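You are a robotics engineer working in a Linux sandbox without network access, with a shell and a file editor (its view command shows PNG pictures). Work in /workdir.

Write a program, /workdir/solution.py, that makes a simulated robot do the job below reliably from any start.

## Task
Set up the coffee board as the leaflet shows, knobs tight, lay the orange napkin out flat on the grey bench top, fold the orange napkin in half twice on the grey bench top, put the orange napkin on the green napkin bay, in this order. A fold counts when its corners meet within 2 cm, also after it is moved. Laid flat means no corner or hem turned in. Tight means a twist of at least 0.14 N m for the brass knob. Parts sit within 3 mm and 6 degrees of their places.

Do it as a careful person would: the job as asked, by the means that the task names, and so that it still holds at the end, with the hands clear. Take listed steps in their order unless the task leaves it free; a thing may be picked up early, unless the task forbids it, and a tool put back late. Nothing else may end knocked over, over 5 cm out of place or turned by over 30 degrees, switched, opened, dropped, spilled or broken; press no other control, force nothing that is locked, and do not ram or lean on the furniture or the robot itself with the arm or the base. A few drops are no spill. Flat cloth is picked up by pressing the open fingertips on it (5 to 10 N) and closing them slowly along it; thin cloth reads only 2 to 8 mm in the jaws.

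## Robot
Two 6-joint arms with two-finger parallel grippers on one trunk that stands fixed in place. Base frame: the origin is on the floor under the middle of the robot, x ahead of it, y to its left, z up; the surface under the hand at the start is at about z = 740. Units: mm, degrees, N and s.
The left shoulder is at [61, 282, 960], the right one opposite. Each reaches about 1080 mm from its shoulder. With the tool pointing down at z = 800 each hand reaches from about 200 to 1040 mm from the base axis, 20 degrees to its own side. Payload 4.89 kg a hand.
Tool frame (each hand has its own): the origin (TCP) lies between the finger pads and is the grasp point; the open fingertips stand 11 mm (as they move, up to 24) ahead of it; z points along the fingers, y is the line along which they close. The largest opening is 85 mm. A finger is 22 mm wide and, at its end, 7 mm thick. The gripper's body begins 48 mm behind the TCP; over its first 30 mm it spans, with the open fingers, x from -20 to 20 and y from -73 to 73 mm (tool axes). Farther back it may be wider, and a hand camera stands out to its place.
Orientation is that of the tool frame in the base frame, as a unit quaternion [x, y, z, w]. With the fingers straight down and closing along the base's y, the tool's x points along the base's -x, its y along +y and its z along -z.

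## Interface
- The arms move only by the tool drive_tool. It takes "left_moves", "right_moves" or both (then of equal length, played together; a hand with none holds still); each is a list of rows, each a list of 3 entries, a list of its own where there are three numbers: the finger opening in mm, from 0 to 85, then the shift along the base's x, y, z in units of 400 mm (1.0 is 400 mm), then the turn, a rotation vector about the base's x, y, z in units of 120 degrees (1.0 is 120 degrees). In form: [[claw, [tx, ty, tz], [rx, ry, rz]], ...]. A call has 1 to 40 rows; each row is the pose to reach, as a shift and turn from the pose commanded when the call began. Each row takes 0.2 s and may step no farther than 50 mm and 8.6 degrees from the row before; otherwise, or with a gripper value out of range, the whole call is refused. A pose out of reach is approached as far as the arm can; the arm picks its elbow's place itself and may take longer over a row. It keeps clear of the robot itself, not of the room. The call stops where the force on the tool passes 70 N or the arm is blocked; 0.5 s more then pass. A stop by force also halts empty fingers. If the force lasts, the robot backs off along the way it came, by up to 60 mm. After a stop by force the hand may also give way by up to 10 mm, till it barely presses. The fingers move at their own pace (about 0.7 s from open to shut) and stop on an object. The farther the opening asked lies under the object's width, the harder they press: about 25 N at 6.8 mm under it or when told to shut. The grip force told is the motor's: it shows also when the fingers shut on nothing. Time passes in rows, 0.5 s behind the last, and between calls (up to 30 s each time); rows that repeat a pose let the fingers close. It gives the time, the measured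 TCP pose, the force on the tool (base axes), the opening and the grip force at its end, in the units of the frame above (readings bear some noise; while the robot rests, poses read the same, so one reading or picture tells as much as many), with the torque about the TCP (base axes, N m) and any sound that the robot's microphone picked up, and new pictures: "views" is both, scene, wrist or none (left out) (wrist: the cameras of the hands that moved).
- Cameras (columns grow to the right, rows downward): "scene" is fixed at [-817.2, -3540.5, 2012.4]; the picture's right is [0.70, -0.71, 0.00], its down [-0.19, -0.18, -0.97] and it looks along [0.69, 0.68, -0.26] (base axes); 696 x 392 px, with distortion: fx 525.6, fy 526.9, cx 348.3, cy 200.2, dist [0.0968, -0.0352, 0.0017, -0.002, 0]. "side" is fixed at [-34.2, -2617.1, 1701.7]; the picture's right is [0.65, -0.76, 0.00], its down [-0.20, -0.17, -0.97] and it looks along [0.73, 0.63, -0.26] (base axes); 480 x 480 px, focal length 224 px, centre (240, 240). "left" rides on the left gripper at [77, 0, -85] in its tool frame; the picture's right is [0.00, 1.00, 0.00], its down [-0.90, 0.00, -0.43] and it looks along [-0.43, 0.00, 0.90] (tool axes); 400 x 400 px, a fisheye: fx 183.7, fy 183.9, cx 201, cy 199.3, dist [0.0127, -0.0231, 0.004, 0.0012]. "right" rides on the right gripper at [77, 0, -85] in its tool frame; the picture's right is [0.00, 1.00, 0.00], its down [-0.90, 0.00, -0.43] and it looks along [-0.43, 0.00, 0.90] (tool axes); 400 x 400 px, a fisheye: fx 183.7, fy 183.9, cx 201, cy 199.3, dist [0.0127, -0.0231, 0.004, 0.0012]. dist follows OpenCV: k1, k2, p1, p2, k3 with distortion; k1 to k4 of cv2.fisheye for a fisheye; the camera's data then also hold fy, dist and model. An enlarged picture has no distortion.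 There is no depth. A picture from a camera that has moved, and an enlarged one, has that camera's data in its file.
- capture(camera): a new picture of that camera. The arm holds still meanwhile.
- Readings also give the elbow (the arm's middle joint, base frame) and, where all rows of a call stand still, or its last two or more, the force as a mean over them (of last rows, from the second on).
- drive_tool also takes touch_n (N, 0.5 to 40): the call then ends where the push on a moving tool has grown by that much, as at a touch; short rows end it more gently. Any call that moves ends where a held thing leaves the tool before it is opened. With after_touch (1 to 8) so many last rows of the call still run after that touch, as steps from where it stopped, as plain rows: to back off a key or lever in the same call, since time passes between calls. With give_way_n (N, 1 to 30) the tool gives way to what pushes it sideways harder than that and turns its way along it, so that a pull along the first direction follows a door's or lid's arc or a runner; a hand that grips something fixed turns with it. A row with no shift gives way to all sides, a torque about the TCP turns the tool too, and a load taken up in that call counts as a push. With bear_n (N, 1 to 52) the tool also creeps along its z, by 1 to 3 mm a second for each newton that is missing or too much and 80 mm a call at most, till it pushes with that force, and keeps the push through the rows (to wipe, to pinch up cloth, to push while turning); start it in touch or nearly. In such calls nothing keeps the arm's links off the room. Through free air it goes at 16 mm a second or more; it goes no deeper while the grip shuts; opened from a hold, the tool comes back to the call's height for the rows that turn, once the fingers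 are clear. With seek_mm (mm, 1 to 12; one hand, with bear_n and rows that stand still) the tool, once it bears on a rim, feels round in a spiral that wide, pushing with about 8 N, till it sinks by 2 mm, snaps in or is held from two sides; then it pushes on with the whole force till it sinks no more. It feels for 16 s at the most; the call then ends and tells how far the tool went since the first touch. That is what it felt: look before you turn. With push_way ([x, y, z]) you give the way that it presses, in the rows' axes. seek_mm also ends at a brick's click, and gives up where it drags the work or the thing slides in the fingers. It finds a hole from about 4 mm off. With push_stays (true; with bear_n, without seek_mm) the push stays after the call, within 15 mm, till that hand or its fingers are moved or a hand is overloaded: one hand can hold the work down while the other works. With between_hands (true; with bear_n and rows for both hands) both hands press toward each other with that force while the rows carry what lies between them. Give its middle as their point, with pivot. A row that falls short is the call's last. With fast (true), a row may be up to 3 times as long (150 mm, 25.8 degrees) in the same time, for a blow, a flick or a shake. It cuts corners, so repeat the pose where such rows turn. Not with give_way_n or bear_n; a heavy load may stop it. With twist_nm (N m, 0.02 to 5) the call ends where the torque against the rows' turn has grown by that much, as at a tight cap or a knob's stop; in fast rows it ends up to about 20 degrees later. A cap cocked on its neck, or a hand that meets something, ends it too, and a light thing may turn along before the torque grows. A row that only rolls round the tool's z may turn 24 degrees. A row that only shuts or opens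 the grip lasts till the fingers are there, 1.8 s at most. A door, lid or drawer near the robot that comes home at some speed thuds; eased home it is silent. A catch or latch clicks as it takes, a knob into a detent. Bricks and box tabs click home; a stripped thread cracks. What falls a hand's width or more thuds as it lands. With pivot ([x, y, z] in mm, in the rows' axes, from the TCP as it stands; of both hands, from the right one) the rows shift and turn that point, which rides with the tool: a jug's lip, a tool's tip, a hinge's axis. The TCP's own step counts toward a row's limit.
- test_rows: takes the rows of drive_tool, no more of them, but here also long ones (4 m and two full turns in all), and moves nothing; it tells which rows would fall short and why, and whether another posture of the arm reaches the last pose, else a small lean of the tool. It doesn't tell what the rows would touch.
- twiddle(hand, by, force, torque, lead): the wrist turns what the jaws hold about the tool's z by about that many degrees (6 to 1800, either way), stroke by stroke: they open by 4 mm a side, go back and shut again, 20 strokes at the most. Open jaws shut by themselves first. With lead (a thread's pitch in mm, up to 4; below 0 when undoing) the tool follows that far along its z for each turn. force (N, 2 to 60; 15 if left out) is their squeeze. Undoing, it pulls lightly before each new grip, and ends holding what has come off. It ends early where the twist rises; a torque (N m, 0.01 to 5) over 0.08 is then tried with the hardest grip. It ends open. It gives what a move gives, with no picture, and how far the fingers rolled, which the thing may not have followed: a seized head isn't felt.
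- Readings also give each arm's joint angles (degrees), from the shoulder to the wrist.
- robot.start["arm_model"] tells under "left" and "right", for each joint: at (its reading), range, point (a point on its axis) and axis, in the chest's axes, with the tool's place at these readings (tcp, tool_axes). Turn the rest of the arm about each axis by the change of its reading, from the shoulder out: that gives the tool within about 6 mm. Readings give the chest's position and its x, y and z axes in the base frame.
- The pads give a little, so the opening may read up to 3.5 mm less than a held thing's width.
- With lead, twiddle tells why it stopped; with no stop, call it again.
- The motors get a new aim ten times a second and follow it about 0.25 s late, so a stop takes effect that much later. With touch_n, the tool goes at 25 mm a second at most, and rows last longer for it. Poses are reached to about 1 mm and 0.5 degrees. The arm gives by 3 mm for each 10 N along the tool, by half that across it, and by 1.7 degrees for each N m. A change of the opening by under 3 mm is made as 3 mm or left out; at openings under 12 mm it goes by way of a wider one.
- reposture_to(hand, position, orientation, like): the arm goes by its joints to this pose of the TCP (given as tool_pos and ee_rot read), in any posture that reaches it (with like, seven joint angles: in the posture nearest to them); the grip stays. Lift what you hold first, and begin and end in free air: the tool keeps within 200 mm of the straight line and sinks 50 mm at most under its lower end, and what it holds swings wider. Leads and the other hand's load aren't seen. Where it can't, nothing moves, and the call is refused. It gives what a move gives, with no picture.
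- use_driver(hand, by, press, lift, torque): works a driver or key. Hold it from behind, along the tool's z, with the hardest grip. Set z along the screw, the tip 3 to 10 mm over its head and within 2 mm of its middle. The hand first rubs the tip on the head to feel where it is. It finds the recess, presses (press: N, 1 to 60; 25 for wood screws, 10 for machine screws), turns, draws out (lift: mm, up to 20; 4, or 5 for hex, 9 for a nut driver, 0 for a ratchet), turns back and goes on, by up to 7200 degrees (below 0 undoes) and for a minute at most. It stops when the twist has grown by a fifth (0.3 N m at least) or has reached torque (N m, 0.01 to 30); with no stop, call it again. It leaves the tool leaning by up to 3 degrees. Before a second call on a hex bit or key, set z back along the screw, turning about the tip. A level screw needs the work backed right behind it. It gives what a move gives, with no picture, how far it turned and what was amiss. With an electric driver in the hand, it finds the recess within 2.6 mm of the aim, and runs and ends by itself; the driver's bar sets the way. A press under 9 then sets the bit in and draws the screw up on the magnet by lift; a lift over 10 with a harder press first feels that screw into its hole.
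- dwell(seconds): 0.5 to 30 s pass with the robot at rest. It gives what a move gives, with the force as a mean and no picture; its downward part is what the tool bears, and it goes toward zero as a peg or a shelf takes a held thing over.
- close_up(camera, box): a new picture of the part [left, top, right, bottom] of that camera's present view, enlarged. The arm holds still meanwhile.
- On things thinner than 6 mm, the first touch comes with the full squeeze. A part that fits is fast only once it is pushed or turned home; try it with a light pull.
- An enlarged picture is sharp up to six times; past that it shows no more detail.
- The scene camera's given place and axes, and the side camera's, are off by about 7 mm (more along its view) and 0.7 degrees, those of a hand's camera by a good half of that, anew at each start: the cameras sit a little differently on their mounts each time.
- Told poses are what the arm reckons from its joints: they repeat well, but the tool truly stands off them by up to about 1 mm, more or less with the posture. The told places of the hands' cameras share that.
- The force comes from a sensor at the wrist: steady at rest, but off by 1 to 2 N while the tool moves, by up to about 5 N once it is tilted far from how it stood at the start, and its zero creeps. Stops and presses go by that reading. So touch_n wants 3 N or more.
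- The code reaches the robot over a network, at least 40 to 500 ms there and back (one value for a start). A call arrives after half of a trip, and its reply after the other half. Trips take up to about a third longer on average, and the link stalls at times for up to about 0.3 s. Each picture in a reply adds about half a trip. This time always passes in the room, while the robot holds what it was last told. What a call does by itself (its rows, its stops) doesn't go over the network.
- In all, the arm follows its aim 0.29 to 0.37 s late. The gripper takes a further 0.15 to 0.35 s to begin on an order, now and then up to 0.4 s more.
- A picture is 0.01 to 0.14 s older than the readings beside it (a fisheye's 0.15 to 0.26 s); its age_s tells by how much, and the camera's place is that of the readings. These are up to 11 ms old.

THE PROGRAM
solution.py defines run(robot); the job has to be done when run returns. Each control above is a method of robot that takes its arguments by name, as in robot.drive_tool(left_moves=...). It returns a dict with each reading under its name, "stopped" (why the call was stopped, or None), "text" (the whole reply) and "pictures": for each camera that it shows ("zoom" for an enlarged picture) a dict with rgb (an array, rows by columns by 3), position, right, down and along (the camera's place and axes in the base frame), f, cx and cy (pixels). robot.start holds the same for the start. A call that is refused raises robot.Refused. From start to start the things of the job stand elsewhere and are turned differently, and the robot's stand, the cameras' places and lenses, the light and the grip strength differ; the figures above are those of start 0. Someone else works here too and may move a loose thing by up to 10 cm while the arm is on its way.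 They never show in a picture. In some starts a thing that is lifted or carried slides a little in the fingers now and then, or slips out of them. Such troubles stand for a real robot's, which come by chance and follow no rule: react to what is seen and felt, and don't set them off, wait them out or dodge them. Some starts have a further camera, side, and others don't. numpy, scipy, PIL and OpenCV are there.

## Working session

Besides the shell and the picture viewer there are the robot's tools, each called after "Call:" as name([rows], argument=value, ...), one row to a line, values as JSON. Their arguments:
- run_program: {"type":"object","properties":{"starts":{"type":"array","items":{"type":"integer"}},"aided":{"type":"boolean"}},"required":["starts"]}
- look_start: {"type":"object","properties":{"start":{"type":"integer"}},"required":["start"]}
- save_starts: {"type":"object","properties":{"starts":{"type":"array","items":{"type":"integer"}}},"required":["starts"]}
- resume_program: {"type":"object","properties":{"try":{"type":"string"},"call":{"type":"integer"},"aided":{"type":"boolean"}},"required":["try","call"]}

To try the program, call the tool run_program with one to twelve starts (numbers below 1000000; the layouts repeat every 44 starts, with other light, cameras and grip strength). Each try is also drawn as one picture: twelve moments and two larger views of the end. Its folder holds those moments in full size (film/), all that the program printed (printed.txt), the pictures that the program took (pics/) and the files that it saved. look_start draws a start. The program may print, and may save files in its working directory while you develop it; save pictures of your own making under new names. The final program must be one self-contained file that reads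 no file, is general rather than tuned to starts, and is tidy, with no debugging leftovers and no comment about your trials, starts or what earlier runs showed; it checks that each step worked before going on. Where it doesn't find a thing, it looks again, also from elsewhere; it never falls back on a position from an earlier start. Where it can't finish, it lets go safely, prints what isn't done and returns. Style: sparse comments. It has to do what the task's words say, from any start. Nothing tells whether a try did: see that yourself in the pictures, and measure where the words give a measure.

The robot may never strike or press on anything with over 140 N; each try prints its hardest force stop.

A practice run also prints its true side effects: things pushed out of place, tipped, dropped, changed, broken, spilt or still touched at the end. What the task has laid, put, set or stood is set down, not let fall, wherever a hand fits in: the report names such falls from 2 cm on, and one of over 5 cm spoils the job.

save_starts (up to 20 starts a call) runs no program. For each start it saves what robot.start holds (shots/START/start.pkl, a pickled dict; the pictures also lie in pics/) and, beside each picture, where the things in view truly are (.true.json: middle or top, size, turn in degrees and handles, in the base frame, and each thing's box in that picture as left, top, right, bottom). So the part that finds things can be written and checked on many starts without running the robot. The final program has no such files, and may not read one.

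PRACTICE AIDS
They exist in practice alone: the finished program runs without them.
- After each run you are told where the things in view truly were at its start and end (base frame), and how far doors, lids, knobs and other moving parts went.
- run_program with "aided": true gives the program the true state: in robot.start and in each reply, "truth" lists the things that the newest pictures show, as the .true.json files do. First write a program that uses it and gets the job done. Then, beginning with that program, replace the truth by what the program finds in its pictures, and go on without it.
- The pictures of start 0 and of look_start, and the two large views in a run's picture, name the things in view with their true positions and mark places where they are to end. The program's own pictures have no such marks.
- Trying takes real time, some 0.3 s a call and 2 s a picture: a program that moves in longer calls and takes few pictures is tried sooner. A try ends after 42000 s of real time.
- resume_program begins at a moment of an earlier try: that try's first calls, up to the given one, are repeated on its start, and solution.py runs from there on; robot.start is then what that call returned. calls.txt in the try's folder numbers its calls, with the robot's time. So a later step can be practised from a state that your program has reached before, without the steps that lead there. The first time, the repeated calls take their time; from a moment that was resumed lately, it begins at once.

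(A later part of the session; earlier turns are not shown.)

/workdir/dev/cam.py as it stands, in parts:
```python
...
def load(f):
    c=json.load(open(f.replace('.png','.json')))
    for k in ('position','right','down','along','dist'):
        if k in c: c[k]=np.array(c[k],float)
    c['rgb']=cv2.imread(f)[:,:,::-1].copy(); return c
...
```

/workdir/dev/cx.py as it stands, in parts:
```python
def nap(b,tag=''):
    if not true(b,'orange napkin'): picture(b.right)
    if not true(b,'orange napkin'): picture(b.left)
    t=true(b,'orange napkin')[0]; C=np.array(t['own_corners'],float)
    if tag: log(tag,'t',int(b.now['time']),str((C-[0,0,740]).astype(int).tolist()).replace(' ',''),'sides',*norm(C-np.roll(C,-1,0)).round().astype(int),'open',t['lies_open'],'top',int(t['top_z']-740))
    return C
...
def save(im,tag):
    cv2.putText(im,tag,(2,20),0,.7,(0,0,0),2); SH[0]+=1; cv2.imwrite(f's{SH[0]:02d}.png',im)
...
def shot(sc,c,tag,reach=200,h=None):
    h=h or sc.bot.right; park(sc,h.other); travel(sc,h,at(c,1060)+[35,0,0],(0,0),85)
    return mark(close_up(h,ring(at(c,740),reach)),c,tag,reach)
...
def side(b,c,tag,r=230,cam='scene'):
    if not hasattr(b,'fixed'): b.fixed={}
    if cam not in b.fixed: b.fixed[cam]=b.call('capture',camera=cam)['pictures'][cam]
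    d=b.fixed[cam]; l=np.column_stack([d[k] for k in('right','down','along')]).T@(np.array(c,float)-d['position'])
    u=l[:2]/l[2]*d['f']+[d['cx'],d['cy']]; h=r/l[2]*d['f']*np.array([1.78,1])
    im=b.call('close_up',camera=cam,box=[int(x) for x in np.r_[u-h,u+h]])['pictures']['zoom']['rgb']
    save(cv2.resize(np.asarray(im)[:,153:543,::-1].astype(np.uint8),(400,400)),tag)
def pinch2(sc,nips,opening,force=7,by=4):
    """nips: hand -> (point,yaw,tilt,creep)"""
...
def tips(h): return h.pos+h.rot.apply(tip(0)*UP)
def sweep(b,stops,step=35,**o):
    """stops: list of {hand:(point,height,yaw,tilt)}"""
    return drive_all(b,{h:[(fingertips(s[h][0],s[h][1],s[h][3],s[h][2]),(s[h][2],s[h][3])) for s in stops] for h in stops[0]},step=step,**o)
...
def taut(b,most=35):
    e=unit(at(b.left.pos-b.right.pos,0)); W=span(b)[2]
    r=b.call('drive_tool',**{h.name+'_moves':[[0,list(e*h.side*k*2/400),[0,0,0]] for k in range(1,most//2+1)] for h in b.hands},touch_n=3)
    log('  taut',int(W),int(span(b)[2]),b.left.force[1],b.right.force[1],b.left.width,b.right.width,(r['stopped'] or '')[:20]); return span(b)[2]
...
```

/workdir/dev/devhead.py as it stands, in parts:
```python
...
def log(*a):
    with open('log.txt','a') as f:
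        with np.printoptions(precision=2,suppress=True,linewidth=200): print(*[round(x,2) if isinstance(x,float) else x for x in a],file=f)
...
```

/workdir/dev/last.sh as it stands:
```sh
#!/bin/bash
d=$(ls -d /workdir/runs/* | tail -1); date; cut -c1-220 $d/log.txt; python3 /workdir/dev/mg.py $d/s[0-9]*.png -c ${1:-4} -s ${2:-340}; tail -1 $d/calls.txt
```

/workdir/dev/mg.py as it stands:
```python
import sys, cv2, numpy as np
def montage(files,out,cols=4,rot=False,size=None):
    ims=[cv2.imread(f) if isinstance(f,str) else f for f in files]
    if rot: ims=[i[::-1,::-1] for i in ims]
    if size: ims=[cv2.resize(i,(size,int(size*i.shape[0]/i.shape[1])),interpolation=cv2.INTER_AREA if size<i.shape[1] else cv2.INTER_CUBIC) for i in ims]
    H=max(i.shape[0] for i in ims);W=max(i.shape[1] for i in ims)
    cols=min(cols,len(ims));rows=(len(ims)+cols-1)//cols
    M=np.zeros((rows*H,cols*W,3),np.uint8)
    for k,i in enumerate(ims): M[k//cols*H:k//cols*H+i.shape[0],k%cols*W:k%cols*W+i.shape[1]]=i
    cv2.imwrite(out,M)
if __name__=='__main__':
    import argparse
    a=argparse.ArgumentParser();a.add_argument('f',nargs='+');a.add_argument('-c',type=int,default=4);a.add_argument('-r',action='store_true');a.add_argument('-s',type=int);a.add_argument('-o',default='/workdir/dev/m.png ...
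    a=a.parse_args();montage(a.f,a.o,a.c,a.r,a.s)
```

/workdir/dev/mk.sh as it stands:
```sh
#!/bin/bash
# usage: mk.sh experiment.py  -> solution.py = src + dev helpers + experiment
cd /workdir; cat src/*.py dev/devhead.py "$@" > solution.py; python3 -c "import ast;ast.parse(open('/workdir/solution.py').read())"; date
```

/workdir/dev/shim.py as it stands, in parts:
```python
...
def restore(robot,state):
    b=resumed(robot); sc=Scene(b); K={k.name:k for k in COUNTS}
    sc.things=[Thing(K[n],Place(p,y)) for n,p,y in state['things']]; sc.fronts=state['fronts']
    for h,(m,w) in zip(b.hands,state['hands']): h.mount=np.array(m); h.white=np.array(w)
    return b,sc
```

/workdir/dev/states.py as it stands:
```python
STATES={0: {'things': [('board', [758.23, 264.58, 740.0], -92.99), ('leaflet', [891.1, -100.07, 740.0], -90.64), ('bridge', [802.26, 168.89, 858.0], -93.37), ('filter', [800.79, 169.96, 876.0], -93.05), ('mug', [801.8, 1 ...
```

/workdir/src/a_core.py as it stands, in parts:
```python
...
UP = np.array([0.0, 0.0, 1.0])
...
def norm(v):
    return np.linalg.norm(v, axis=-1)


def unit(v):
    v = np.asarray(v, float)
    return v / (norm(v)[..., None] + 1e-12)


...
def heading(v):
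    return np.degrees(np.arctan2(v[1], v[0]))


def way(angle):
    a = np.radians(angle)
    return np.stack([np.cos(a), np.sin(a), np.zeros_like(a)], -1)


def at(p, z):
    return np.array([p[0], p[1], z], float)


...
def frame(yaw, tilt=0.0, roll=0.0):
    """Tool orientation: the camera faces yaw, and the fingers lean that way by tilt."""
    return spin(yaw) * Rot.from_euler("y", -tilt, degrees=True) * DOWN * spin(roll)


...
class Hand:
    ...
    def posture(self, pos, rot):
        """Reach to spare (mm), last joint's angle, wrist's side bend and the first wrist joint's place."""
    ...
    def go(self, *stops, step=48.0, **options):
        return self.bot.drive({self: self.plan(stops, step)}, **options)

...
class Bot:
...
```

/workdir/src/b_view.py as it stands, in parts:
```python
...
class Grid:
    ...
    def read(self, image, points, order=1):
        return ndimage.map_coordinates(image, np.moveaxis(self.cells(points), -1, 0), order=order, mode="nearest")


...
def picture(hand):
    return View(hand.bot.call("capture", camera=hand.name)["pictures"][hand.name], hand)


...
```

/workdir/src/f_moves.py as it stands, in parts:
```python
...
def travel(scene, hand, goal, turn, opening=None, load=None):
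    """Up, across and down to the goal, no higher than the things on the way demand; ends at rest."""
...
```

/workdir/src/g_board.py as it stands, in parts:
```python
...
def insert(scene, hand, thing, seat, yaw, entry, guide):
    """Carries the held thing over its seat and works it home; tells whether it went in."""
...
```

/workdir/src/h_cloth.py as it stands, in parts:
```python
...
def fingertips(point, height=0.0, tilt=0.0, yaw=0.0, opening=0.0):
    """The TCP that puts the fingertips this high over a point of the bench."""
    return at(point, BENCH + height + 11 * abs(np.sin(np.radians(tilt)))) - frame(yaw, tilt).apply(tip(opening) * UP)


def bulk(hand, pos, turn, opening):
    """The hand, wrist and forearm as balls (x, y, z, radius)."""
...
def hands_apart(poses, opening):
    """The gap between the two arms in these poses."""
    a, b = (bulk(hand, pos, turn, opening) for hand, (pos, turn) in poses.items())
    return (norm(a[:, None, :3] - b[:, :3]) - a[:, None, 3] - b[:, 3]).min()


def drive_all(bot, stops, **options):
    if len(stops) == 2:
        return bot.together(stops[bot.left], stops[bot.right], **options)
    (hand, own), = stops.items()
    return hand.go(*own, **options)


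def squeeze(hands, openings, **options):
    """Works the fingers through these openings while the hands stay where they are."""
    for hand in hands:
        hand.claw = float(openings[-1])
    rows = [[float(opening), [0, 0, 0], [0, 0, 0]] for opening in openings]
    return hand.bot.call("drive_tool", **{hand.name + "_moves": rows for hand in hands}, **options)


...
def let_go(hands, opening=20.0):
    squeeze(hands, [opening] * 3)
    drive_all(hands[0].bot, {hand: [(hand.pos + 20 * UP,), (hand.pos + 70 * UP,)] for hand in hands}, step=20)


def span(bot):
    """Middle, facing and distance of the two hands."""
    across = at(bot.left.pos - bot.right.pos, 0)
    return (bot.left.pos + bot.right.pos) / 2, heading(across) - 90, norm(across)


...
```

Call:
resume_program(try="032_start11", call=369, aided=true)

```text
start 11: the program ran to its end; ended at 1239 s after 20 calls; force stops 0; side effects: none; picture: runs/033_start11/film.png
truly, at the start (base frame, mm): coffee board middle [710.0, 403.0, 753.0], turned -92.0 degrees; stand bridge middle [789.0, -297.0, 745.0], turned -67.0 degrees; coffee dripper middle [494.0, 313.0, 771.0], turned 4.0 degrees; stand post middle [875.0, -75.0, 811.0], turned -75.0 degrees; stand post middle [889.0, -129.0, 811.0], turned -75.0 degrees; mesh filter middle [532.0, 417.0, 762.0], turned -110.0 degrees; enamel mug middle [517.0, 558.0, 770.0], turned 144.0 degrees; sugar pot middle [578.0, 654.0, 760.0], turned 146.0 degrees; milk pot middle [482.0, 159.0, 767.0], turned -42.0 degrees; small water glass middle [560.0, 229.0, 771.0], turned -94.0 degrees; sugar pot lid middle [557.0, 745.0, 752.0], turned 114.0 degrees; brass knob middle [766.0, 54.0, 748.0], turned 0.0 degrees; brass knob middle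 [632.0, -79.0, 748.0], turned -6.0 degrees; orange napkin middle [561.0, -20.0, 757.0], its own corners [[672.0, 48.0, 741.0], [658.0, -9.0, 741.0], [432.0, -57.0, 741.0], [542.0, -39.0, 767.0]], 27% lying open; grey bench top top [780.0, 200.0, 740.0], turned -90.0 degrees; green napkin bay top [714.0, 500.0, 748.0], turned -92.0 degrees
truly, at the end (base frame, mm): coffee board middle [707.0, 403.0, 753.0], turned -93.0 degrees; stand bridge middle [751.0, 308.0, 863.0], turned 88.0 degrees; coffee dripper middle [751.0, 309.0, 887.0], turned 76.0 degrees; stand post middle [753.0, 366.0, 813.0], turned -3.0 degrees; stand post middle [749.0, 252.0, 813.0], turned -94.0 degrees; mesh filter middle [752.0, 309.0, 898.0], turned -52.0 degrees; enamel mug middle [740.0, 309.0, 778.0], turned -93.0 degrees; sugar pot middle [648.0, 375.0, 768.0], turned 145.0 degrees; milk pot middle [645.0, 310.0, 775.0], turned -14.0 degrees; small water glass middle [642.0, 248.0, 779.0], turned -36.0 degrees; sugar pot lid middle [648.0, 375.0, 793.0], turned 36.0 degrees; brass knob middle [749.0, 252.0, 876.0], turned 34.0 degrees; orange napkin middle [570.0, 1.0, 753.0], its own corners [[599.0, -80.0, 741.0], [623.0, -25.0, 741.0], [627.0, -60.0, 744.0], [603.0, -35.0, 745.0]], 20% lying open; grey bench top top [780.0, 200.0, 740.0], turned -90.0 degrees; green napkin bay top [712.0, 501.0, 748.0], turned -93.0 degrees; post holder middle [882.0, -102.0, 752.0], turned -75.0 degrees
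```

```bash
cd /workdir; dev/last.sh 4 380
```

```text
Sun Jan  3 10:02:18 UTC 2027
start t 1201 [[635,180,1],[624,172,3],[639,-88,1],[624,-88,1]] sides 14 260 15 268 open 0.46 top 24
  pinch dt 6.3 [2.9] [2.9] [[-0.7, -1.6, 8.0]] [[0.4, 1.2, -0.4]] None
pinched t 1214 [[635,179,1],[624,171,3],[629,-84,27],[617,-66,1]] sides 14 256 34 246 open 0.41 top 37
rel [array([-19.,  31., -11.]), array([-37.,  43.,  15.])]
hang t 1218 [[622,-39,40],[623,-19,47],[639,-60,302],[618,-48,257]] sides 21 259 51 217 open 0.07 top 307
rel [array([ 32., -13., -18.]), array([ 53., -25.,  27.]), array([  37.,   16., -228.]), array([  36.,   -4., -235.])]
half t 1224 [[607,-68,1],[620,-25,1],[648,76,134],[617,68,92]] sides 45 169 53 164 open 0.21 top 140
rel [array([ 31., -13., -18.]), array([62., -5., 24.]), array([  34., -106., -109.]), array([  21., -149., -109.])]
placed t 1228 [[599,-79,1],[622,-25,1],[618,-63,12],[603,-37,3]] sides 59 40 31 42 open 0.19 top 52
fold2 t 1237 [[599,-80,1],[623,-25,1],[627,-60,4],[603,-35,5]] sides 60 35 35 45 open 0.2 top 51
389 1238.1 s close_up
```

View /workdir/dev/m.png

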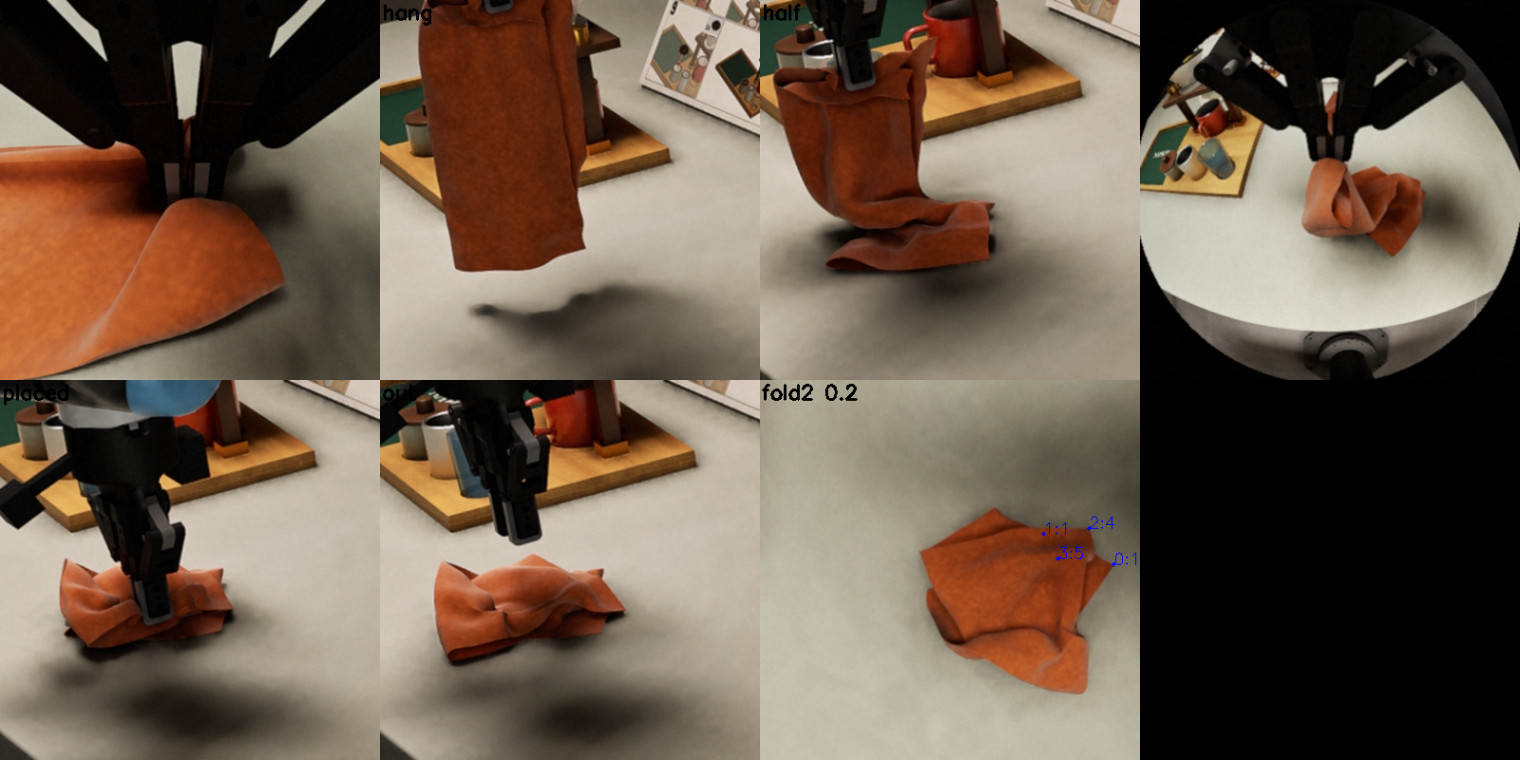

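```bash
cd /workdir
cat >> dev/cx.py <<'E'
def one(h,pts,step=30,**o):
    return h.go(*[(fingertips(p,z),(y,0)) for p,z,y in pts],step=step,**o)
def dab(b,spots,force=8):
    """spots: hand -> (point,yaw)"""
    drive_all(b,{h:[(fingertips(p,35),(y,0),0),(None,),(fingertips(p,12),),(fingertips(p,1),),(None,)] for h,(p,y) in spots.items()},step=30)
    squeeze(spots,[0]*3,bear_n=force)
    drive_all(b,{h:[(fingertips(p,35),)] for h,(p,y) in spots.items()},step=18)
E
cat > dev/c8.py <<'E'
def run(robot):
    b,sc=restore(robot,STATES[11]); L,R=b.hands; X=425; yc=10; c=np.array([X+150,yc+30,740.])
    travel(sc,R,fingertips((610,-75),60),(-90,0),0); travel(sc,L,fingertips((606,160),60),(90,0),0)
    dab(b,{L:((604,160),90),R:((614,-75),-90)}); nap(b,'ridge'); 
    dab(b,{L:((604,100),90),R:((614,-75-0),-90)}) if 0 else None
    for yl,yr in ((170,-10),(130,-45),(90,-80)): dab(b,{L:((522,yl),90),R:((515,yr),-90)})
    side(b,(570,40,790),'ironed',150); C=shot(sc,c,'ironed',170)
    o=np.argsort(C[:,1]); s=C[o[:2]].mean(0); t=C[o[2:]].mean(0); n=unit(at(t-s,0)); e=np.cross(n,UP)
    a=55; yaw=heading(e)
    if not pinch2(sc,{R:(s-a*e+29*n,yaw,0,n*19)},38): return
    C=nap(b,'pinched'); log('rel',[(np.array([n,e,UP])@(C[k]-tips(R))).round() for k in o[:2]])
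    p=tips(R); H=-130; x=p[0]
    one(R,[(p+30*n,60,yaw),(p+80*n,170,0),([x,0],265,0),([x,H-20],265,0),([x,H-20],265,0)]); C=nap(b,'hang'); side(b,(x,H,870),'hang',170)
    log('rel',[(C[k]-tips(R)).round() for k in o])
    one(R,[([x,H],235,0),([x,H+90],205,0),([x,H+170],155,0),([x,H+230],95,0),([x,H+255],60,0)],30); C=nap(b,'laid'); side(b,(x,H+130,800),'laid',150)
    log('rel',[(C[k]-tips(R)).round() for k in o]); H=C[o[2:],1].mean()
    one(R,[([x,H+180],100,0),([x,H+115],115,0),([x,H+60],85,0),([x,H+60],85,0)],25); C=nap(b,'half'); side(b,(x,H+60,800),'half',150)
    log('rel',[(C[k]-tips(R)).round() for k in o])
    save(picture(R).rgb[::-1,::-1,::-1].astype(np.uint8).copy(),'hand')
    g=tips(R)+C[o[2:]].mean(0)-C[o[:2]].mean(0)
    one(R,[(g+[0,15,0],35,0),(g,10,0)],20); nap(b,'placed'); side(b,(x,H+60,790),'placed',150)
    let_go([R],26); side(b,(x,H+60,790),'out',150); shot(sc,(x,H+60,740),'fold2',150)
E
dev/mk.sh dev/shim.py dev/states.py dev/cx.py dev/c8.py
```

```text
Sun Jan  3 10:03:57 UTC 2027
```

Call:
resume_program(try="032_start11", call=369, aided=true)

```text
start 11: the program ran to its end; ended at 1281 s after 40 calls; force stops 0; side effects: none; picture: runs/034_start11/film.png
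truly, at the start (base frame, mm): coffee board middle [710.0, 403.0, 753.0], turned -92.0 degrees; stand bridge middle [789.0, -297.0, 745.0], turned -67.0 degrees; coffee dripper middle [494.0, 313.0, 771.0], turned 4.0 degrees; stand post middle [875.0, -75.0, 811.0], turned -75.0 degrees; stand post middle [889.0, -129.0, 811.0], turned -75.0 degrees; mesh filter middle [532.0, 417.0, 762.0], turned -110.0 degrees; enamel mug middle [517.0, 558.0, 770.0], turned 144.0 degrees; sugar pot middle [578.0, 654.0, 760.0], turned 146.0 degrees; milk pot middle [482.0, 159.0, 767.0], turned -42.0 degrees; small water glass middle [560.0, 229.0, 771.0], turned -94.0 degrees; sugar pot lid middle [557.0, 745.0, 752.0], turned 114.0 degrees; brass knob middle [766.0, 54.0, 748.0], turned 0.0 degrees; brass knob middle [632.0, -79.0, 748.0], turned -6.0 degrees; orange napkin middle [561.0, -20.0, 757.0], its own corners [[672.0, 48.0, 741.0], [658.0, -9.0, 741.0], [432.0, -57.0, 741.0], [542.0, -39.0, 767.0]], 27% lying open; grey bench top top [780.0, 200.0, 740.0], turned -90.0 degrees; green napkin bay top [714.0, 500.0, 748.0], turned -92.0 degrees
truly, at the end (base frame, mm): coffee board middle [707.0, 403.0, 753.0], turned -93.0 degrees; stand bridge middle [751.0, 308.0, 863.0], turned 88.0 degrees; coffee dripper middle [751.0, 309.0, 887.0], turned 76.0 degrees; stand post middle [753.0, 366.0, 813.0], turned -3.0 degrees; stand post middle [749.0, 252.0, 813.0], turned -94.0 degrees; mesh filter middle [752.0, 309.0, 898.0], turned -52.0 degrees; enamel mug middle [740.0, 309.0, 778.0], turned -93.0 degrees; sugar pot middle [648.0, 375.0, 768.0], turned 145.0 degrees; milk pot middle [645.0, 310.0, 775.0], turned -14.0 degrees; small water glass middle [642.0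, 248.0, 779.0], turned -36.0 degrees; sugar pot lid middle [648.0, 375.0, 793.0], turned 36.0 degrees; brass knob middle [749.0, 252.0, 876.0], turned 34.0 degrees; orange napkin middle [574.0, -50.0, 755.0], its own corners [[613.0, -115.0, 741.0], [629.0, -80.0, 741.0], [674.0, -91.0, 741.0], [589.0, -69.0, 744.0]], 23% lying open; grey bench top top [780.0, 200.0, 740.0], turned -90.0 degrees; green napkin bay top [712.0, 501.0, 748.0], turned -93.0 degrees; post holder middle [882.0, -102.0, 752.0], turned -75.0 degrees
```

```bash
cd /workdir; dev/last.sh 5 320
```

```text
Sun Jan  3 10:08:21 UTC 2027
ridge t 1217 [[631,184,1],[634,171,3],[641,-88,1],[625,-88,1]] sides 13 259 16 272 open 0.47 top 19
ironed t 1238 [[631,184,1],[635,171,2],[641,-88,1],[625,-88,1]] sides 14 259 16 272 open 0.48 top 18
  pinch dt 6.3 [2.0] [2.0] [[-0.2, -1.8, 7.3]] [[-0.2, 0.7, 0.0]] None
pinched t 1252 [[631,183,1],[635,170,2],[643,-59,11],[616,-73,1]] sides 14 229 32 256 open 0.43 top 35
rel [array([-33.,  38., -11.]), array([-19.,  65.,  -1.])]
hang t 1253 [[631,183,1],[635,170,2],[637,-45,43],[573,-57,1]] sides 14 219 77 247 open 0.39 top 71
rel [array([ -5., -42., -52.]), array([ 59., -30., -10.]), array([ 57., 185., -51.]), array([ 53., 198., -52.])]
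laid t 1258 [[614,-114,1],[626,-76,1],[640,-66,203],[547,-42,134]] sides 40 203 118 165 open 0.15 top 217
rel [array([-31., -10., -66.]), array([ 62., -34.,   3.]), array([  48.,  -44., -199.]), array([  36.,  -82., -199.])]
half t 1260 [[614,-114,1],[626,-76,1],[639,-68,202],[546,-40,134]] sides 40 202 119 167 open 0.15 top 217
rel [array([-32.,  -8., -66.]), array([ 61., -36.,   2.]), array([  48.,  -44., -199.]), array([  36.,  -82., -199.])]
placed t 1265 [[613,-115,1],[628,-82,1],[664,-108,1],[590,-76,3]] sides 36 44 81 45 open 0.22 top 66
fold2 t 1280 [[613,-115,1],[629,-80,1],[674,-91,1],[589,-69,4]] sides 38 46 88 52 open 0.23 top 63
409 1281.0 s close_up
```

View /workdir/dev/m.png

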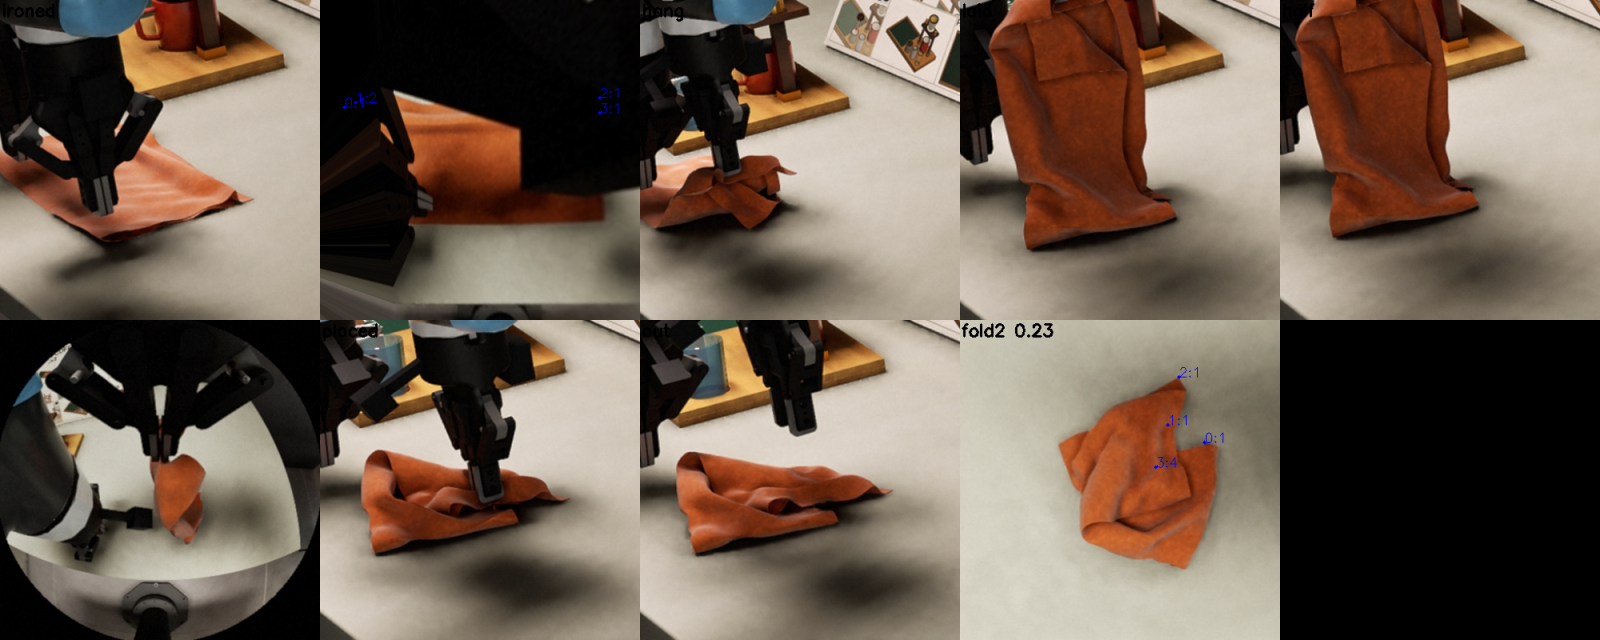

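```bash
cd /workdir; cat dev/reach.py | head -30; cat > dev/ha.py <<'E'
import sys; sys.path.insert(0,'dev')
import pickle,glob,numpy as np
src=''.join(open(f).read() for f in sorted(glob.glob('src/*.py')))+open('dev/devhead.py').read()
exec(src)
class Rb: start=pickle.load(open('shots/11/start.pkl','rb'))
b=Bot(Rb)
def gap(c,F,W,t,op=38,z=0):
    P={h:(fingertips(at(c,0)+h.side*W/2*way(F+90),z,t,F+h.side*90),(F+h.side*90,t)) for h in b.hands}
    return hands_apart(P,op),min(h.posture(P[h][0],frame(*P[h][1]))[0] for h in b.hands),max(abs(h.posture(P[h][0],frame(*P[h][1]))[1]) for h in b.hands)
if __name__=='__main__':
  for c in ((580,0),(680,-130),(450,-60)):
    print(c)
    for W,t in ((245,0),(112,0),(112,-8),(112,-15)):
        print(W,t,[(F,)+tuple(int(x) for x in gap(c,F,W,t)) for F in (-90,-60,-45,-30,0,30,45,60,90)])
E
python3 dev/ha.py
```

```text
exec(open('/workdir/dev/td.py').read().split("if __name__")[0])
LL=pickle.load(open('dev/leaflets.pkl','rb'))
class FR: pass
def scene_of(n):
    r=FR(); r.start=pickle.load(open(f'shots/{n}/start.pkl','rb')); sc=Scene(Bot(r)); T=truth(n); TT=trues(T); nm={t['name']:t for t in T}
    sc.things=[Thing(k,p) for k,ps in TT.items() for p in ps]; b=TT[BOARD][0]
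    p,y=LL[n]; l=b.local(p); lf=Place(p,y) if 115<l[1]<220 and 180<l[0]<420 and abs(y-b.yaw)<15 else b*Place((260,150,0))
    sc.things.append(Thing(LEAFLET,lf)); sc.fronts=[nm['grey bench top']['top'][0]-355]
    C=np.array(nm['orange napkin'].get('corners',nm['orange napkin']['own_corners'])); sc.cloth=np.array([np.dot(w,C) for w in np.random.dirichlet([.7]*4,80)])
    return sc
if __name__=='__main__':
  for n in map(int,sys.argv[1:]):
    sc=scene_of(n); b=sc.one(BOARD).place; out=[]
    if sc.missing(): out.append('unseen '+str([k.name for k in sc.missing()]))
    steps=[(t,at(s,8)) for t,s in zip(sorted(sc.all(POST),key=lambda p:-p.place.pos[1]),SOCKETS)]+[(t,at(WELLS['mug'],8)) for t in sc.all(MUG)]+[(t,at(WELLS['mug'],118)) for t in sc.all(BRIDGE)]+[(t,at(s,134)) for t,s in zip(sc.all(KNOB),SOCKETS)]+[(t,at(WELLS['mug'],z)) for k,z in ((DRIPPER,116),(FILTER,136)) for t in sc.all(k)]+[(t,at(WELLS[k.name],8)) for k in (SUGAR,MILK,GLASS) for t in sc.all(k)]+[(t,at(WELLS['sugar pot'],42)) for t in sc.all(LID)]
    for t,s in steps:
        g=b*Place(s)
        try:
            a,p,h,rest=route(sc,t,g)
            if a[1]: out.append(f'{t.kind.name} tilt {a[1]}')
        except Trouble:
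            out.append(f'FAIL {t.kind.name} {t.place.pos[:2].astype(int)} yaw {t.place.yaw:.0f} takes {[len(grips(sc,h,t,t.place,(0,15,-15,30,-30,42,-42))) for h in sc.bot.hands]} puts {[len(grips(sc,h,t,g,spare=25)) for h in sc.bot.hands]}')
        t.place=g
    if out: print(n,out,flush=True)
(580, 0)
245 0 [(-90, 33, 159, 146), (-60, 33, 203, 176), (-45, 32, 202, 158), (-30, 32, 212, 140), (0, 33, 256, 106), (30, 33, 212, 140), (45, 32, 202, 158), (60, 33, 203, 176), (90, 33, 159, 146)]
112 0 [(-90, -41, 214, 150), (-60, -40, 237, 177), (-45, -40, 251, 160), (-30, -41, 266, 144), (0, -41, 292, 112), (30, -41, 266, 144), (45, -40, 251, 160), (60, -40, 237, 177), (90, -41, 214, 150)]
112 -8 [(-90, -40, 182, 148), (-60, -40, 219, 176), (-45, -40, 232, 159), (-30, -40, 238, 142), (0, -40, 271, 109), (30, -40, 238, 142), (45, -40, 232, 159), (60, -40, 219, 176), (90, -40, 182, 148)]
112 -15 [(-90, -29, 152, 147), (-60, -29, 202, 176), (-45, -29, 200, 158), (-30, -29, 209, 141), (0, -29, 254, 107), (30, -29, 209, 141), (45, -29, 200, 158), (60, -29, 202, 176), (90, -29, 152, 147)]
(680, -130)
245 0 [(-90, 33, 1, 163), (-60, 33, 50, 160), (-45, 32, 81, 142), (-30, 33, 113, 125), (0, 33, 174, 114), (30, 33, 214, 147), (45, 32, 192, 165), (60, 33, 165, 177), (90, 33, 129, 142)]
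112 0 [(-90, -41, 54, 164), (-60, -40, 77, 162), (-45, -40, 92, 146), (-30, -40, 106, 130), (0, -41, 133, 118), (30, -41, 151, 150), (45, -40, 154, 166), (60, -40, 152, 177), (90, -41, 139, 145)]
112 -8 [(-90, -40, 23, 164), (-60, -40, 62, 161), (-45, -40, 86, 144), (-30, -40, 111, 127), (0, -40, 157, 116), (30, -40, 186, 149), (45, -40, 191, 165), (60, -40, 184, 177), (90, -40, 155, 144)]
112 -15 [(-90, -29, -4, 163), (-60, -29, 47, 160), (-45, -29, 79, 143), (-30, -29, 113, 125), (0, -29, 175, 114), (30, -29, 215, 148), (45, -29, 188, 165), (60, -29, 160, 177), (90, -29, 122, 143)]
(450, -60)
245 0 [(-90, 33, 101, 143), (-60, 32, 63, 177), (-45, 32, 59, 157), (-30, 33, 67, 138), (0, 33, 109, 117), (30, 33, 152, 153), (45, 32, 151, 171), (60, 32, 160, 169), (90, 33, 205, 133)]
112 0 [(-90, -41, 145, 148), (-60, -41, 130, 177), (-45, -40, 128, 161), (-30, -40, 131, 144), (0, -41, 149, 123), (30, -41, 176, 156), (45, -40, 191, 172), (60, -41, 206, 170), (90, -41, 229, 138)]
112 -8 [(-90, -40, 119, 146), (-60, -40, 92, 177), (-45, -40, 89, 159), (-30, -40, 94, 141), (0, -40, 125, 120), (30, -40, 173, 154), (45, -40, 180, 172), (60, -40, 187, 170), (90, -40, 220, 135)]
112 -15 [(-90, -29, 99, 144), (-60, -29, 61, 177), (-45, -29, 56, 158), (-30, -29, 63, 139), (0, -29, 107, 118), (30, -29, 150, 153), (45, -29, 149, 171), (60, -29, 159, 169), (90, -29, 203, 134)]
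```

```bash
cd /workdir; cat > dev/ha2.py <<'E'
exec(open('dev/ha.py').read().split("if __name__")[0])
def gap2(c,F,W,t,op=38,z=0):
    P={h:(fingertips(at(c,0)+h.side*W/2*way(F+90),z,t,F+h.side*90),(F+h.side*90,t)) for h in b.hands}
    A,B=(bulk(h,*P[h],op)[4:] for h in b.hands)
    return (norm(A[:,None,:3]-B[:,:3])-A[:,None,3]-B[:,3]).min(),min(h.posture(P[h][0],frame(*P[h][1]))[0] for h in b.hands),max(abs(h.posture(P[h][0],frame(*P[h][1]))[1]) for h in b.hands)
for c in ((570,-80),(570,180),(680,-250),(680,20)):
    print(c)
    for W,t in ((112,0),(112,-8),(112,-15)):
        print(W,t,[(F,)+tuple(int(x) for x in gap2(c,F,W,t)) for F in (-90,-45,0,45,90)])
E
python3 dev/ha2.py; grep -h -i "itself\|blocked" runs/034_start11/trace.txt runs/025_start11/trace.txt | cut -c1-600 | head -5
```

```text
(570, -80)
112 0 [(-90, -41, 171, 156), (-45, -40, 210, 153), (0, -41, 240, 119), (45, -40, 270, 167), (90, -41, 253, 143)]
112 -8 [(-90, -40, 141, 155), (-45, -40, 176, 152), (0, -40, 222, 116), (45, -40, 278, 166), (90, -40, 233, 141)]
112 -15 [(-90, -29, 114, 154), (-45, -29, 145, 150), (0, -29, 208, 114), (45, -29, 247, 166), (90, -29, 202, 140)]
(570, 180)
112 0 [(-90, -41, 174, 137), (-45, -40, 195, 174), (0, -41, 181, 126), (45, -40, 141, 142), (90, -41, 101, 167)]
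112 -8 [(-90, -40, 197, 135), (-45, -40, 233, 174), (0, -40, 186, 124), (45, -40, 130, 140), (90, -40, 73, 166)]
112 -15 [(-90, -29, 214, 134), (-45, -29, 264, 174), (0, -29, 177, 122), (45, -29, 100, 138), (90, -29, 48, 165)]
(680, -250)
112 0 [(-90, -41, -26, 176), (-45, -40, 13, 134), (0, -41, 53, 125), (45, -40, 69, 173), (90, -41, 50, 138)]
112 -8 [(-90, -40, -54, 176), (-45, -40, 11, 132), (0, -40, 79, 124), (45, -40, 106, 173), (90, -40, 73, 137)]
112 -15 [(-90, -29, -80, 176), (-45, -29, 8, 130), (0, -29, 100, 122), (45, -29, 136, 173), (90, -29, 92, 136)]
(680, 20)
112 0 [(-90, -41, 141, 152), (-45, -40, 175, 158), (0, -41, 198, 111), (45, -40, 155, 155), (90, -41, 119, 155)]
112 -8 [(-90, -40, 106, 151), (-45, -40, 163, 157), (0, -40, 217, 108), (45, -40, 144, 154), (90, -40, 86, 154)]
112 -15 [(-90, -29, 76, 150), (-45, -29, 151, 157), (0, -29, 233, 106), (45, -29, 134, 153), (90, -29, 56, 154)]
70 t=1359.7 rt=542 drive_tool {} left [517.3, 52.3, 766.7] w=2.0 F=[0.6, 0.7, 2.8] right [496.6, -54.5, 764.5] w=2.0 F=[0.5, -0.3, 2.7] STOP:stopped in row 1 (left hand): the arm was blocked (hand on the other arm); the commanded pose is now the measured one ['stops so far: 1', 'stopped in row 1 (left hand): the arm was blocked (hand on the other arm); the commanded pose is now the measured one']
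85 t=1401.1 rt=636 drive_tool {} left [728.0, 91.1, 779.1] w=44.5 F=[0.5, -0.1, -0.4] right [746.5, -34.9, 781.6] w=44.9 F=[0.1, 0.6, 0.3] STOP:stopped in row 1 (left hand): the arm was blocked (hand on the other arm); the commanded pose is now the measured one ['left hand out of reach, approached as far as the arm can: row 1 (row 1: the arm would meet the other arm; short by 10.0 mm and 3.0 degrees)', 'right hand out of reach, approached as far as the arm can: row 1 (row 1: the arm would meet the other arm; short by 9.0 mm and 2.0 degrees)', 'stops so far: 2', 'stopped in row 1 (left hand): t
```

```bash
cd /workdir; sed -i 's/F+h.side\*90/F-h.side*90/g' dev/ha2.py; sed -i 's/(112,-8),(112,-15)/(112,10),(112,18),(245,0)/' dev/ha2.py;  python3 dev/ha2.py
```

```text
(570, -80)
112 0 [(-90, -15, 171, 148), (-45, -15, 210, 105), (0, -15, 240, 74), (45, -15, 270, 118), (90, -15, 253, 160)]
112 10 [(-90, 30, 134, 150), (-45, 30, 167, 109), (0, 30, 218, 78), (45, 30, 269, 122), (90, 30, 224, 162)]
112 18 [(-90, 66, 102, 152), (-45, 66, 132, 113), (0, 66, 203, 82), (45, 66, 234, 126), (90, 66, 188, 163)]
245 0 [(-90, 117, 120, 151), (-45, 117, 147, 110), (0, 117, 210, 80), (45, 117, 248, 123), (90, 94, 209, 162)]
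(570, 180)
112 0 [(-90, -20, 174, 169), (-45, -15, 195, 128), (0, -15, 181, 84), (45, -15, 141, 99), (90, -15, 101, 142)]
112 10 [(-90, 30, 202, 170), (-45, 30, 242, 132), (0, 30, 183, 89), (45, 30, 121, 102), (90, 30, 66, 144)]
112 18 [(-90, 66, 221, 171), (-45, 66, 276, 135), (0, 66, 174, 93), (45, 66, 87, 105), (90, 66, 37, 147)]
245 0 [(-90, 66, 213, 170), (-45, 117, 263, 133), (0, 117, 178, 91), (45, 117, 103, 104), (90, 117, 53, 145)]
(680, -250)
112 0 [(-90, -15, -26, 143), (-45, -15, 13, 99), (0, -15, 53, 91), (45, -15, 69, 135), (90, -30, 50, 176)]
112 10 [(-90, 30, -62, 145), (-45, 30, 10, 102), (0, 30, 85, 96), (45, 30, 115, 138), (90, 30, 79, 177)]
112 18 [(-90, 66, -91, 147), (-45, 66, 7, 105), (0, 66, 109, 100), (45, 66, 149, 141), (90, 64, 100, 177)]
245 0 [(-90, 117, -75, 145), (-45, 117, 9, 103), (0, 117, 99, 98), (45, 117, 136, 139), (90, 39, 91, 177)]
(680, 20)
112 0 [(-90, -15, 141, 159), (-45, -15, 175, 116), (0, -15, 198, 71), (45, -15, 155, 113), (90, -15, 119, 156)]
112 10 [(-90, 30, 98, 160), (-45, 30, 160, 120), (0, 30, 222, 75), (45, 30, 142, 117), (90, 30, 77, 158)]
112 18 [(-90, 66, 62, 162), (-45, 66, 145, 123), (0, 66, 239, 78), (45, 66, 129, 120), (90, 66, 43, 159)]
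245 0 [(-90, 97, 82, 160), (-45, 117, 153, 121), (0, 117, 231, 77), (45, 117, 136, 118), (90, 106, 62, 158)]
```

```bash
cd /workdir
cat >> dev/cx.py <<'E'
def two(b,stops,W,t,step=30,**o):
    """stops: (middle,height,facing)"""
    return sweep(b,[{k:(at(p,0)+k.side*W/2*way(f+90),h,f-k.side*90,t) for k in b.hands} for p,h,f in stops],step,**o)
def rel(b,C,f):
    m=(tips(b.left)+tips(b.right))/2; log('    rel',str((np.array([way(f),way(f+90),UP])@(C-m).T).T.round().astype(int).tolist()).replace(' ',''))
E
cat > dev/c8.py <<'E'
def run(robot):
    b,sc=restore(robot,STATES[11]); L,R=b.hands; X=425; yc=10; c=np.array([X+150,yc+30,740.])
    travel(sc,R,fingertips((610,-75),60),(90,0),0); travel(sc,L,fingertips((606,160),60),(-90,0),0)
    dab(b,{L:((604,160),-90),R:((612,-75),90)}); C=nap(b,'ridge')
    t=14; y=-88+28; W=100; m=np.array([565,y,0]); f=-90
    two(b,[((575,42),70,0),((575,20),70,-30)],235,0); two(b,[((570,-20),70,-60)],170,t); two(b,[(m,40,f)],W,t)
    if len(pinch2(sc,{h:(m+h.side*W/2*way(f+90),f-h.side*90,t,-way(f)*19) for h in b.hands},38))<2: return
    C=nap(b,'pinched'); rel(b,C,f); side(b,(565,-40,790),'pinched',130)
    m=(tips(L)+tips(R))/2; two(b,[(m-30*way(f),60,f)],W,t); W+=-span(b)[2]+taut(b,20)-4
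    two(b,[(m-90*way(f),170,f),((580,30),265,-70),((600,10),265,-45),((620,0),265,-20),((640,0),265,0),((660,0),265,0),((660,0),265,0)],W,t); f=0; C=nap(b,'hang'); rel(b,C,f); side(b,(650,0,870),'hang',170)
    H=np.array([640,0,0]); u=-way(f)
    two(b,[(H,235,f),(H+90*u,205,f),(H+170*u,155,f),(H+230*u,95,f),(H+250*u,65,f)],W,t); C=nap(b,'laid'); rel(b,C,f); side(b,(520,0,800),'laid',150)
    low=np.argsort(C[:,2]); H=at(C[low[:2]].mean(0),0)-[0,55,0]*np.sign(C[low[0],1]-span(b)[0][1])
    two(b,[(H+180*u,100,f),(H+115*u,115,f),(H+60*u,85,f),(H+60*u,85,f)],W,t,25); C=nap(b,'half'); rel(b,C,f); side(b,(570,0,800),'half',150)
    for h in b.hands: save(picture(h).rgb[::-1,::-1,::-1].astype(np.uint8).copy(),'hand')
    g=(tips(L)+tips(R))/2+C[low[:2]].mean(0)-C[low[2:]].mean(0)
    two(b,[(g+15*u,35,f),(g,10,f)],W,t,20); nap(b,'placed'); side(b,(570,0,790),'placed',150)
    let_go(b.hands,26); side(b,(570,0,790),'out',150); two(b,[(g,90,f)],260,0); shot(sc,(570,0,740),'fold2',150)
E
dev/mk.sh dev/shim.py dev/states.py dev/cx.py dev/c8.py
```

```text
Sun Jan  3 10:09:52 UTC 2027
```

Call:
resume_program(try="032_start11", call=369, aided=true)

```text
start 11: the program crashed; ended at 1249 s after 21 calls; force stops 0; side effects: cof napkin is still touched; picture: runs/035_start11/film.png
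truly, at the start (base frame, mm): coffee board middle [710.0, 403.0, 753.0], turned -92.0 degrees; stand bridge middle [789.0, -297.0, 745.0], turned -67.0 degrees; coffee dripper middle [494.0, 313.0, 771.0], turned 4.0 degrees; stand post middle [875.0, -75.0, 811.0], turned -75.0 degrees; stand post middle [889.0, -129.0, 811.0], turned -75.0 degrees; mesh filter middle [532.0, 417.0, 762.0], turned -110.0 degrees; enamel mug middle [517.0, 558.0, 770.0], turned 144.0 degrees; sugar pot middle [578.0, 654.0, 760.0], turned 146.0 degrees; milk pot middle [482.0, 159.0, 767.0], turned -42.0 degrees; small water glass middle [560.0, 229.0, 771.0], turned -94.0 degrees; sugar pot lid middle [557.0, 745.0, 752.0], turned 114.0 degrees; brass knob middle [766.0, 54.0, 748.0], turned 0.0 degrees; brass knob middle [632.0, -79.0, 748.0], turned -6.0 degrees; orange napkin middle [561.0, -20.0, 757.0], its own corners [[672.0, 48.0, 741.0], [658.0, -9.0, 741.0], [432.0, -57.0, 741.0], [542.0, -39.0, 767.0]], 27% lying open; grey bench top top [780.0, 200.0, 740.0], turned -90.0 degrees; green napkin bay top [714.0, 500.0, 748.0], turned -92.0 degrees
truly, at the end (base frame, mm): coffee board middle [707.0, 403.0, 753.0], turned -93.0 degrees; stand bridge middle [751.0, 308.0, 863.0], turned 88.0 degrees; coffee dripper middle [751.0, 309.0, 887.0], turned 76.0 degrees; stand post middle [749.0, 252.0, 813.0], turned -94.0 degrees; mesh filter middle [752.0, 309.0, 898.0], turned -52.0 degrees; enamel mug middle [740.0, 309.0, 778.0], turned -93.0 degrees; sugar pot middle [648.0, 375.0, 768.0], turned 145.0 degrees; milk pot middle [645.0, 310.0, 775.0], turned -14.0 degrees; small water glass middle [642.0, 248.0, 779.0], turned -36.0 degrees; sugar pot lid middle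 [648.0, 375.0, 793.0], turned 36.0 degrees; brass knob middle [749.0, 252.0, 876.0], turned 34.0 degrees; orange napkin middle [476.0, -10.0, 762.0], its own corners [[622.0, -15.0, 741.0], [582.0, 66.0, 748.0], [389.0, 76.0, 826.0], [450.0, -33.0, 757.0]], 44% lying open; grey bench top top [780.0, 200.0, 740.0], turned -90.0 degrees; green napkin bay top [712.0, 501.0, 748.0], turned -93.0 degrees
Traceback (most recent call last):
  File "solution.py", line 1591, in run
    low=np.argsort(C[:,2]); H=at(C[low[:2]].mean(0),0)-[0,55,0]*np.sign(C[low[0],1]-span(b)[0][1])
                                                       ~~~~~~~~^~~~~~~~~~~~~~~~~~~~~~~~~~~~~~~~~~~
TypeError: can't multiply sequence by non-int of type 'numpy.float64'
```

```bash
cd /workdir; dev/last.sh 5 320; grep -h -i "reach\|blocked" $(ls -d runs/* | tail -1)/trace.txt | cut -c1-400 | head -5
```

```text
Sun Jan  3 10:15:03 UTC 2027
ridge t 1217 [[630,184,1],[633,172,3],[643,-85,1],[625,-87,1]] sides 13 257 18 271 open 0.47 top 18
  pinch dt 6.2 [2.0, 3.2] [2.0, 3.2] [[0.8, -1.7, 5.7], [0.1, -1.4, 7.5]] [[0.5, -0.1, -0.8], [0.4, 0.4, -0.5]] None
pinched t 1231 [[631,181,1],[634,169,3],[644,-37,32],[616,-87,1]] sides 13 208 65 268 open 0.43 top 33
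    rel [[-222,66,-13],[-210,69,-11],[-4,79,18],[46,51,-13]]
  taut 112 115 0.0 0.6 2.0 3.2 stopped in row 3 (le
hang t 1242 [[703,-22,11],[656,60,40],[659,77,286],[688,-38,191]] sides 99 247 152 181 open 0.1 top 288
    rel [[43,-22,-257],[-4,60,-228],[-1,77,18],[28,-38,-77]]
laid t 1247 [[622,-15,1],[582,66,8],[389,76,86],[450,-33,17]] sides 91 208 143 174 open 0.44 top 88
    rel [[232,-15,-67],[192,66,-60],[-1,76,18],[60,-33,-51]]
390 1248.1 s close_up
```

View /workdir/dev/m.png

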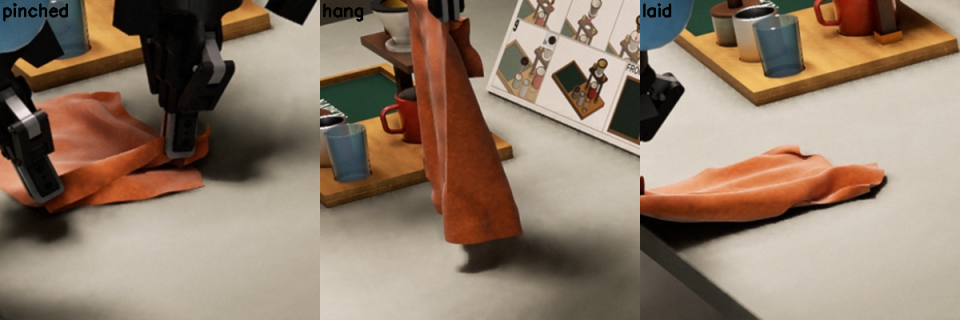

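```bash
cd /workdir; python3 - <<'E'
s=open('dev/c8.py').read()
s=s.replace("t=14; y=-88+28; W=100; m=np.array([565,y,0])","t=18; y=-88+28; W=76; m=np.array([561,y,0])")
s=s.replace("-[0,55,0]*np.sign(C[low[0],1]-span(b)[0][1])","; H[1]=span(b)[0][1]")
s=s.replace("170,t);","170,t);")
open('dev/c8.py','w').write(s)
E
sed -i 's/(112,10),(112,18),(245,0)/(76,18),(76,22)/' dev/ha2.py; python3 dev/ha2.py | head -4
dev/mk.sh dev/shim.py dev/states.py dev/cx.py dev/c8.py
```

```text
(570, -80)
112 0 [(-90, -15, 171, 148), (-45, -15, 210, 105), (0, -15, 240, 74), (45, -15, 270, 118), (90, -15, 253, 160)]
76 18 [(-90, 30, 116, 152), (-45, 30, 150, 111), (0, 30, 210, 80), (45, 30, 253, 125), (90, 30, 205, 163)]
76 22 [(-90, 48, 100, 153), (-45, 48, 134, 113), (0, 48, 203, 81), (45, 48, 237, 127), (90, 48, 187, 164)]
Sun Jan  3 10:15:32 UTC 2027
```

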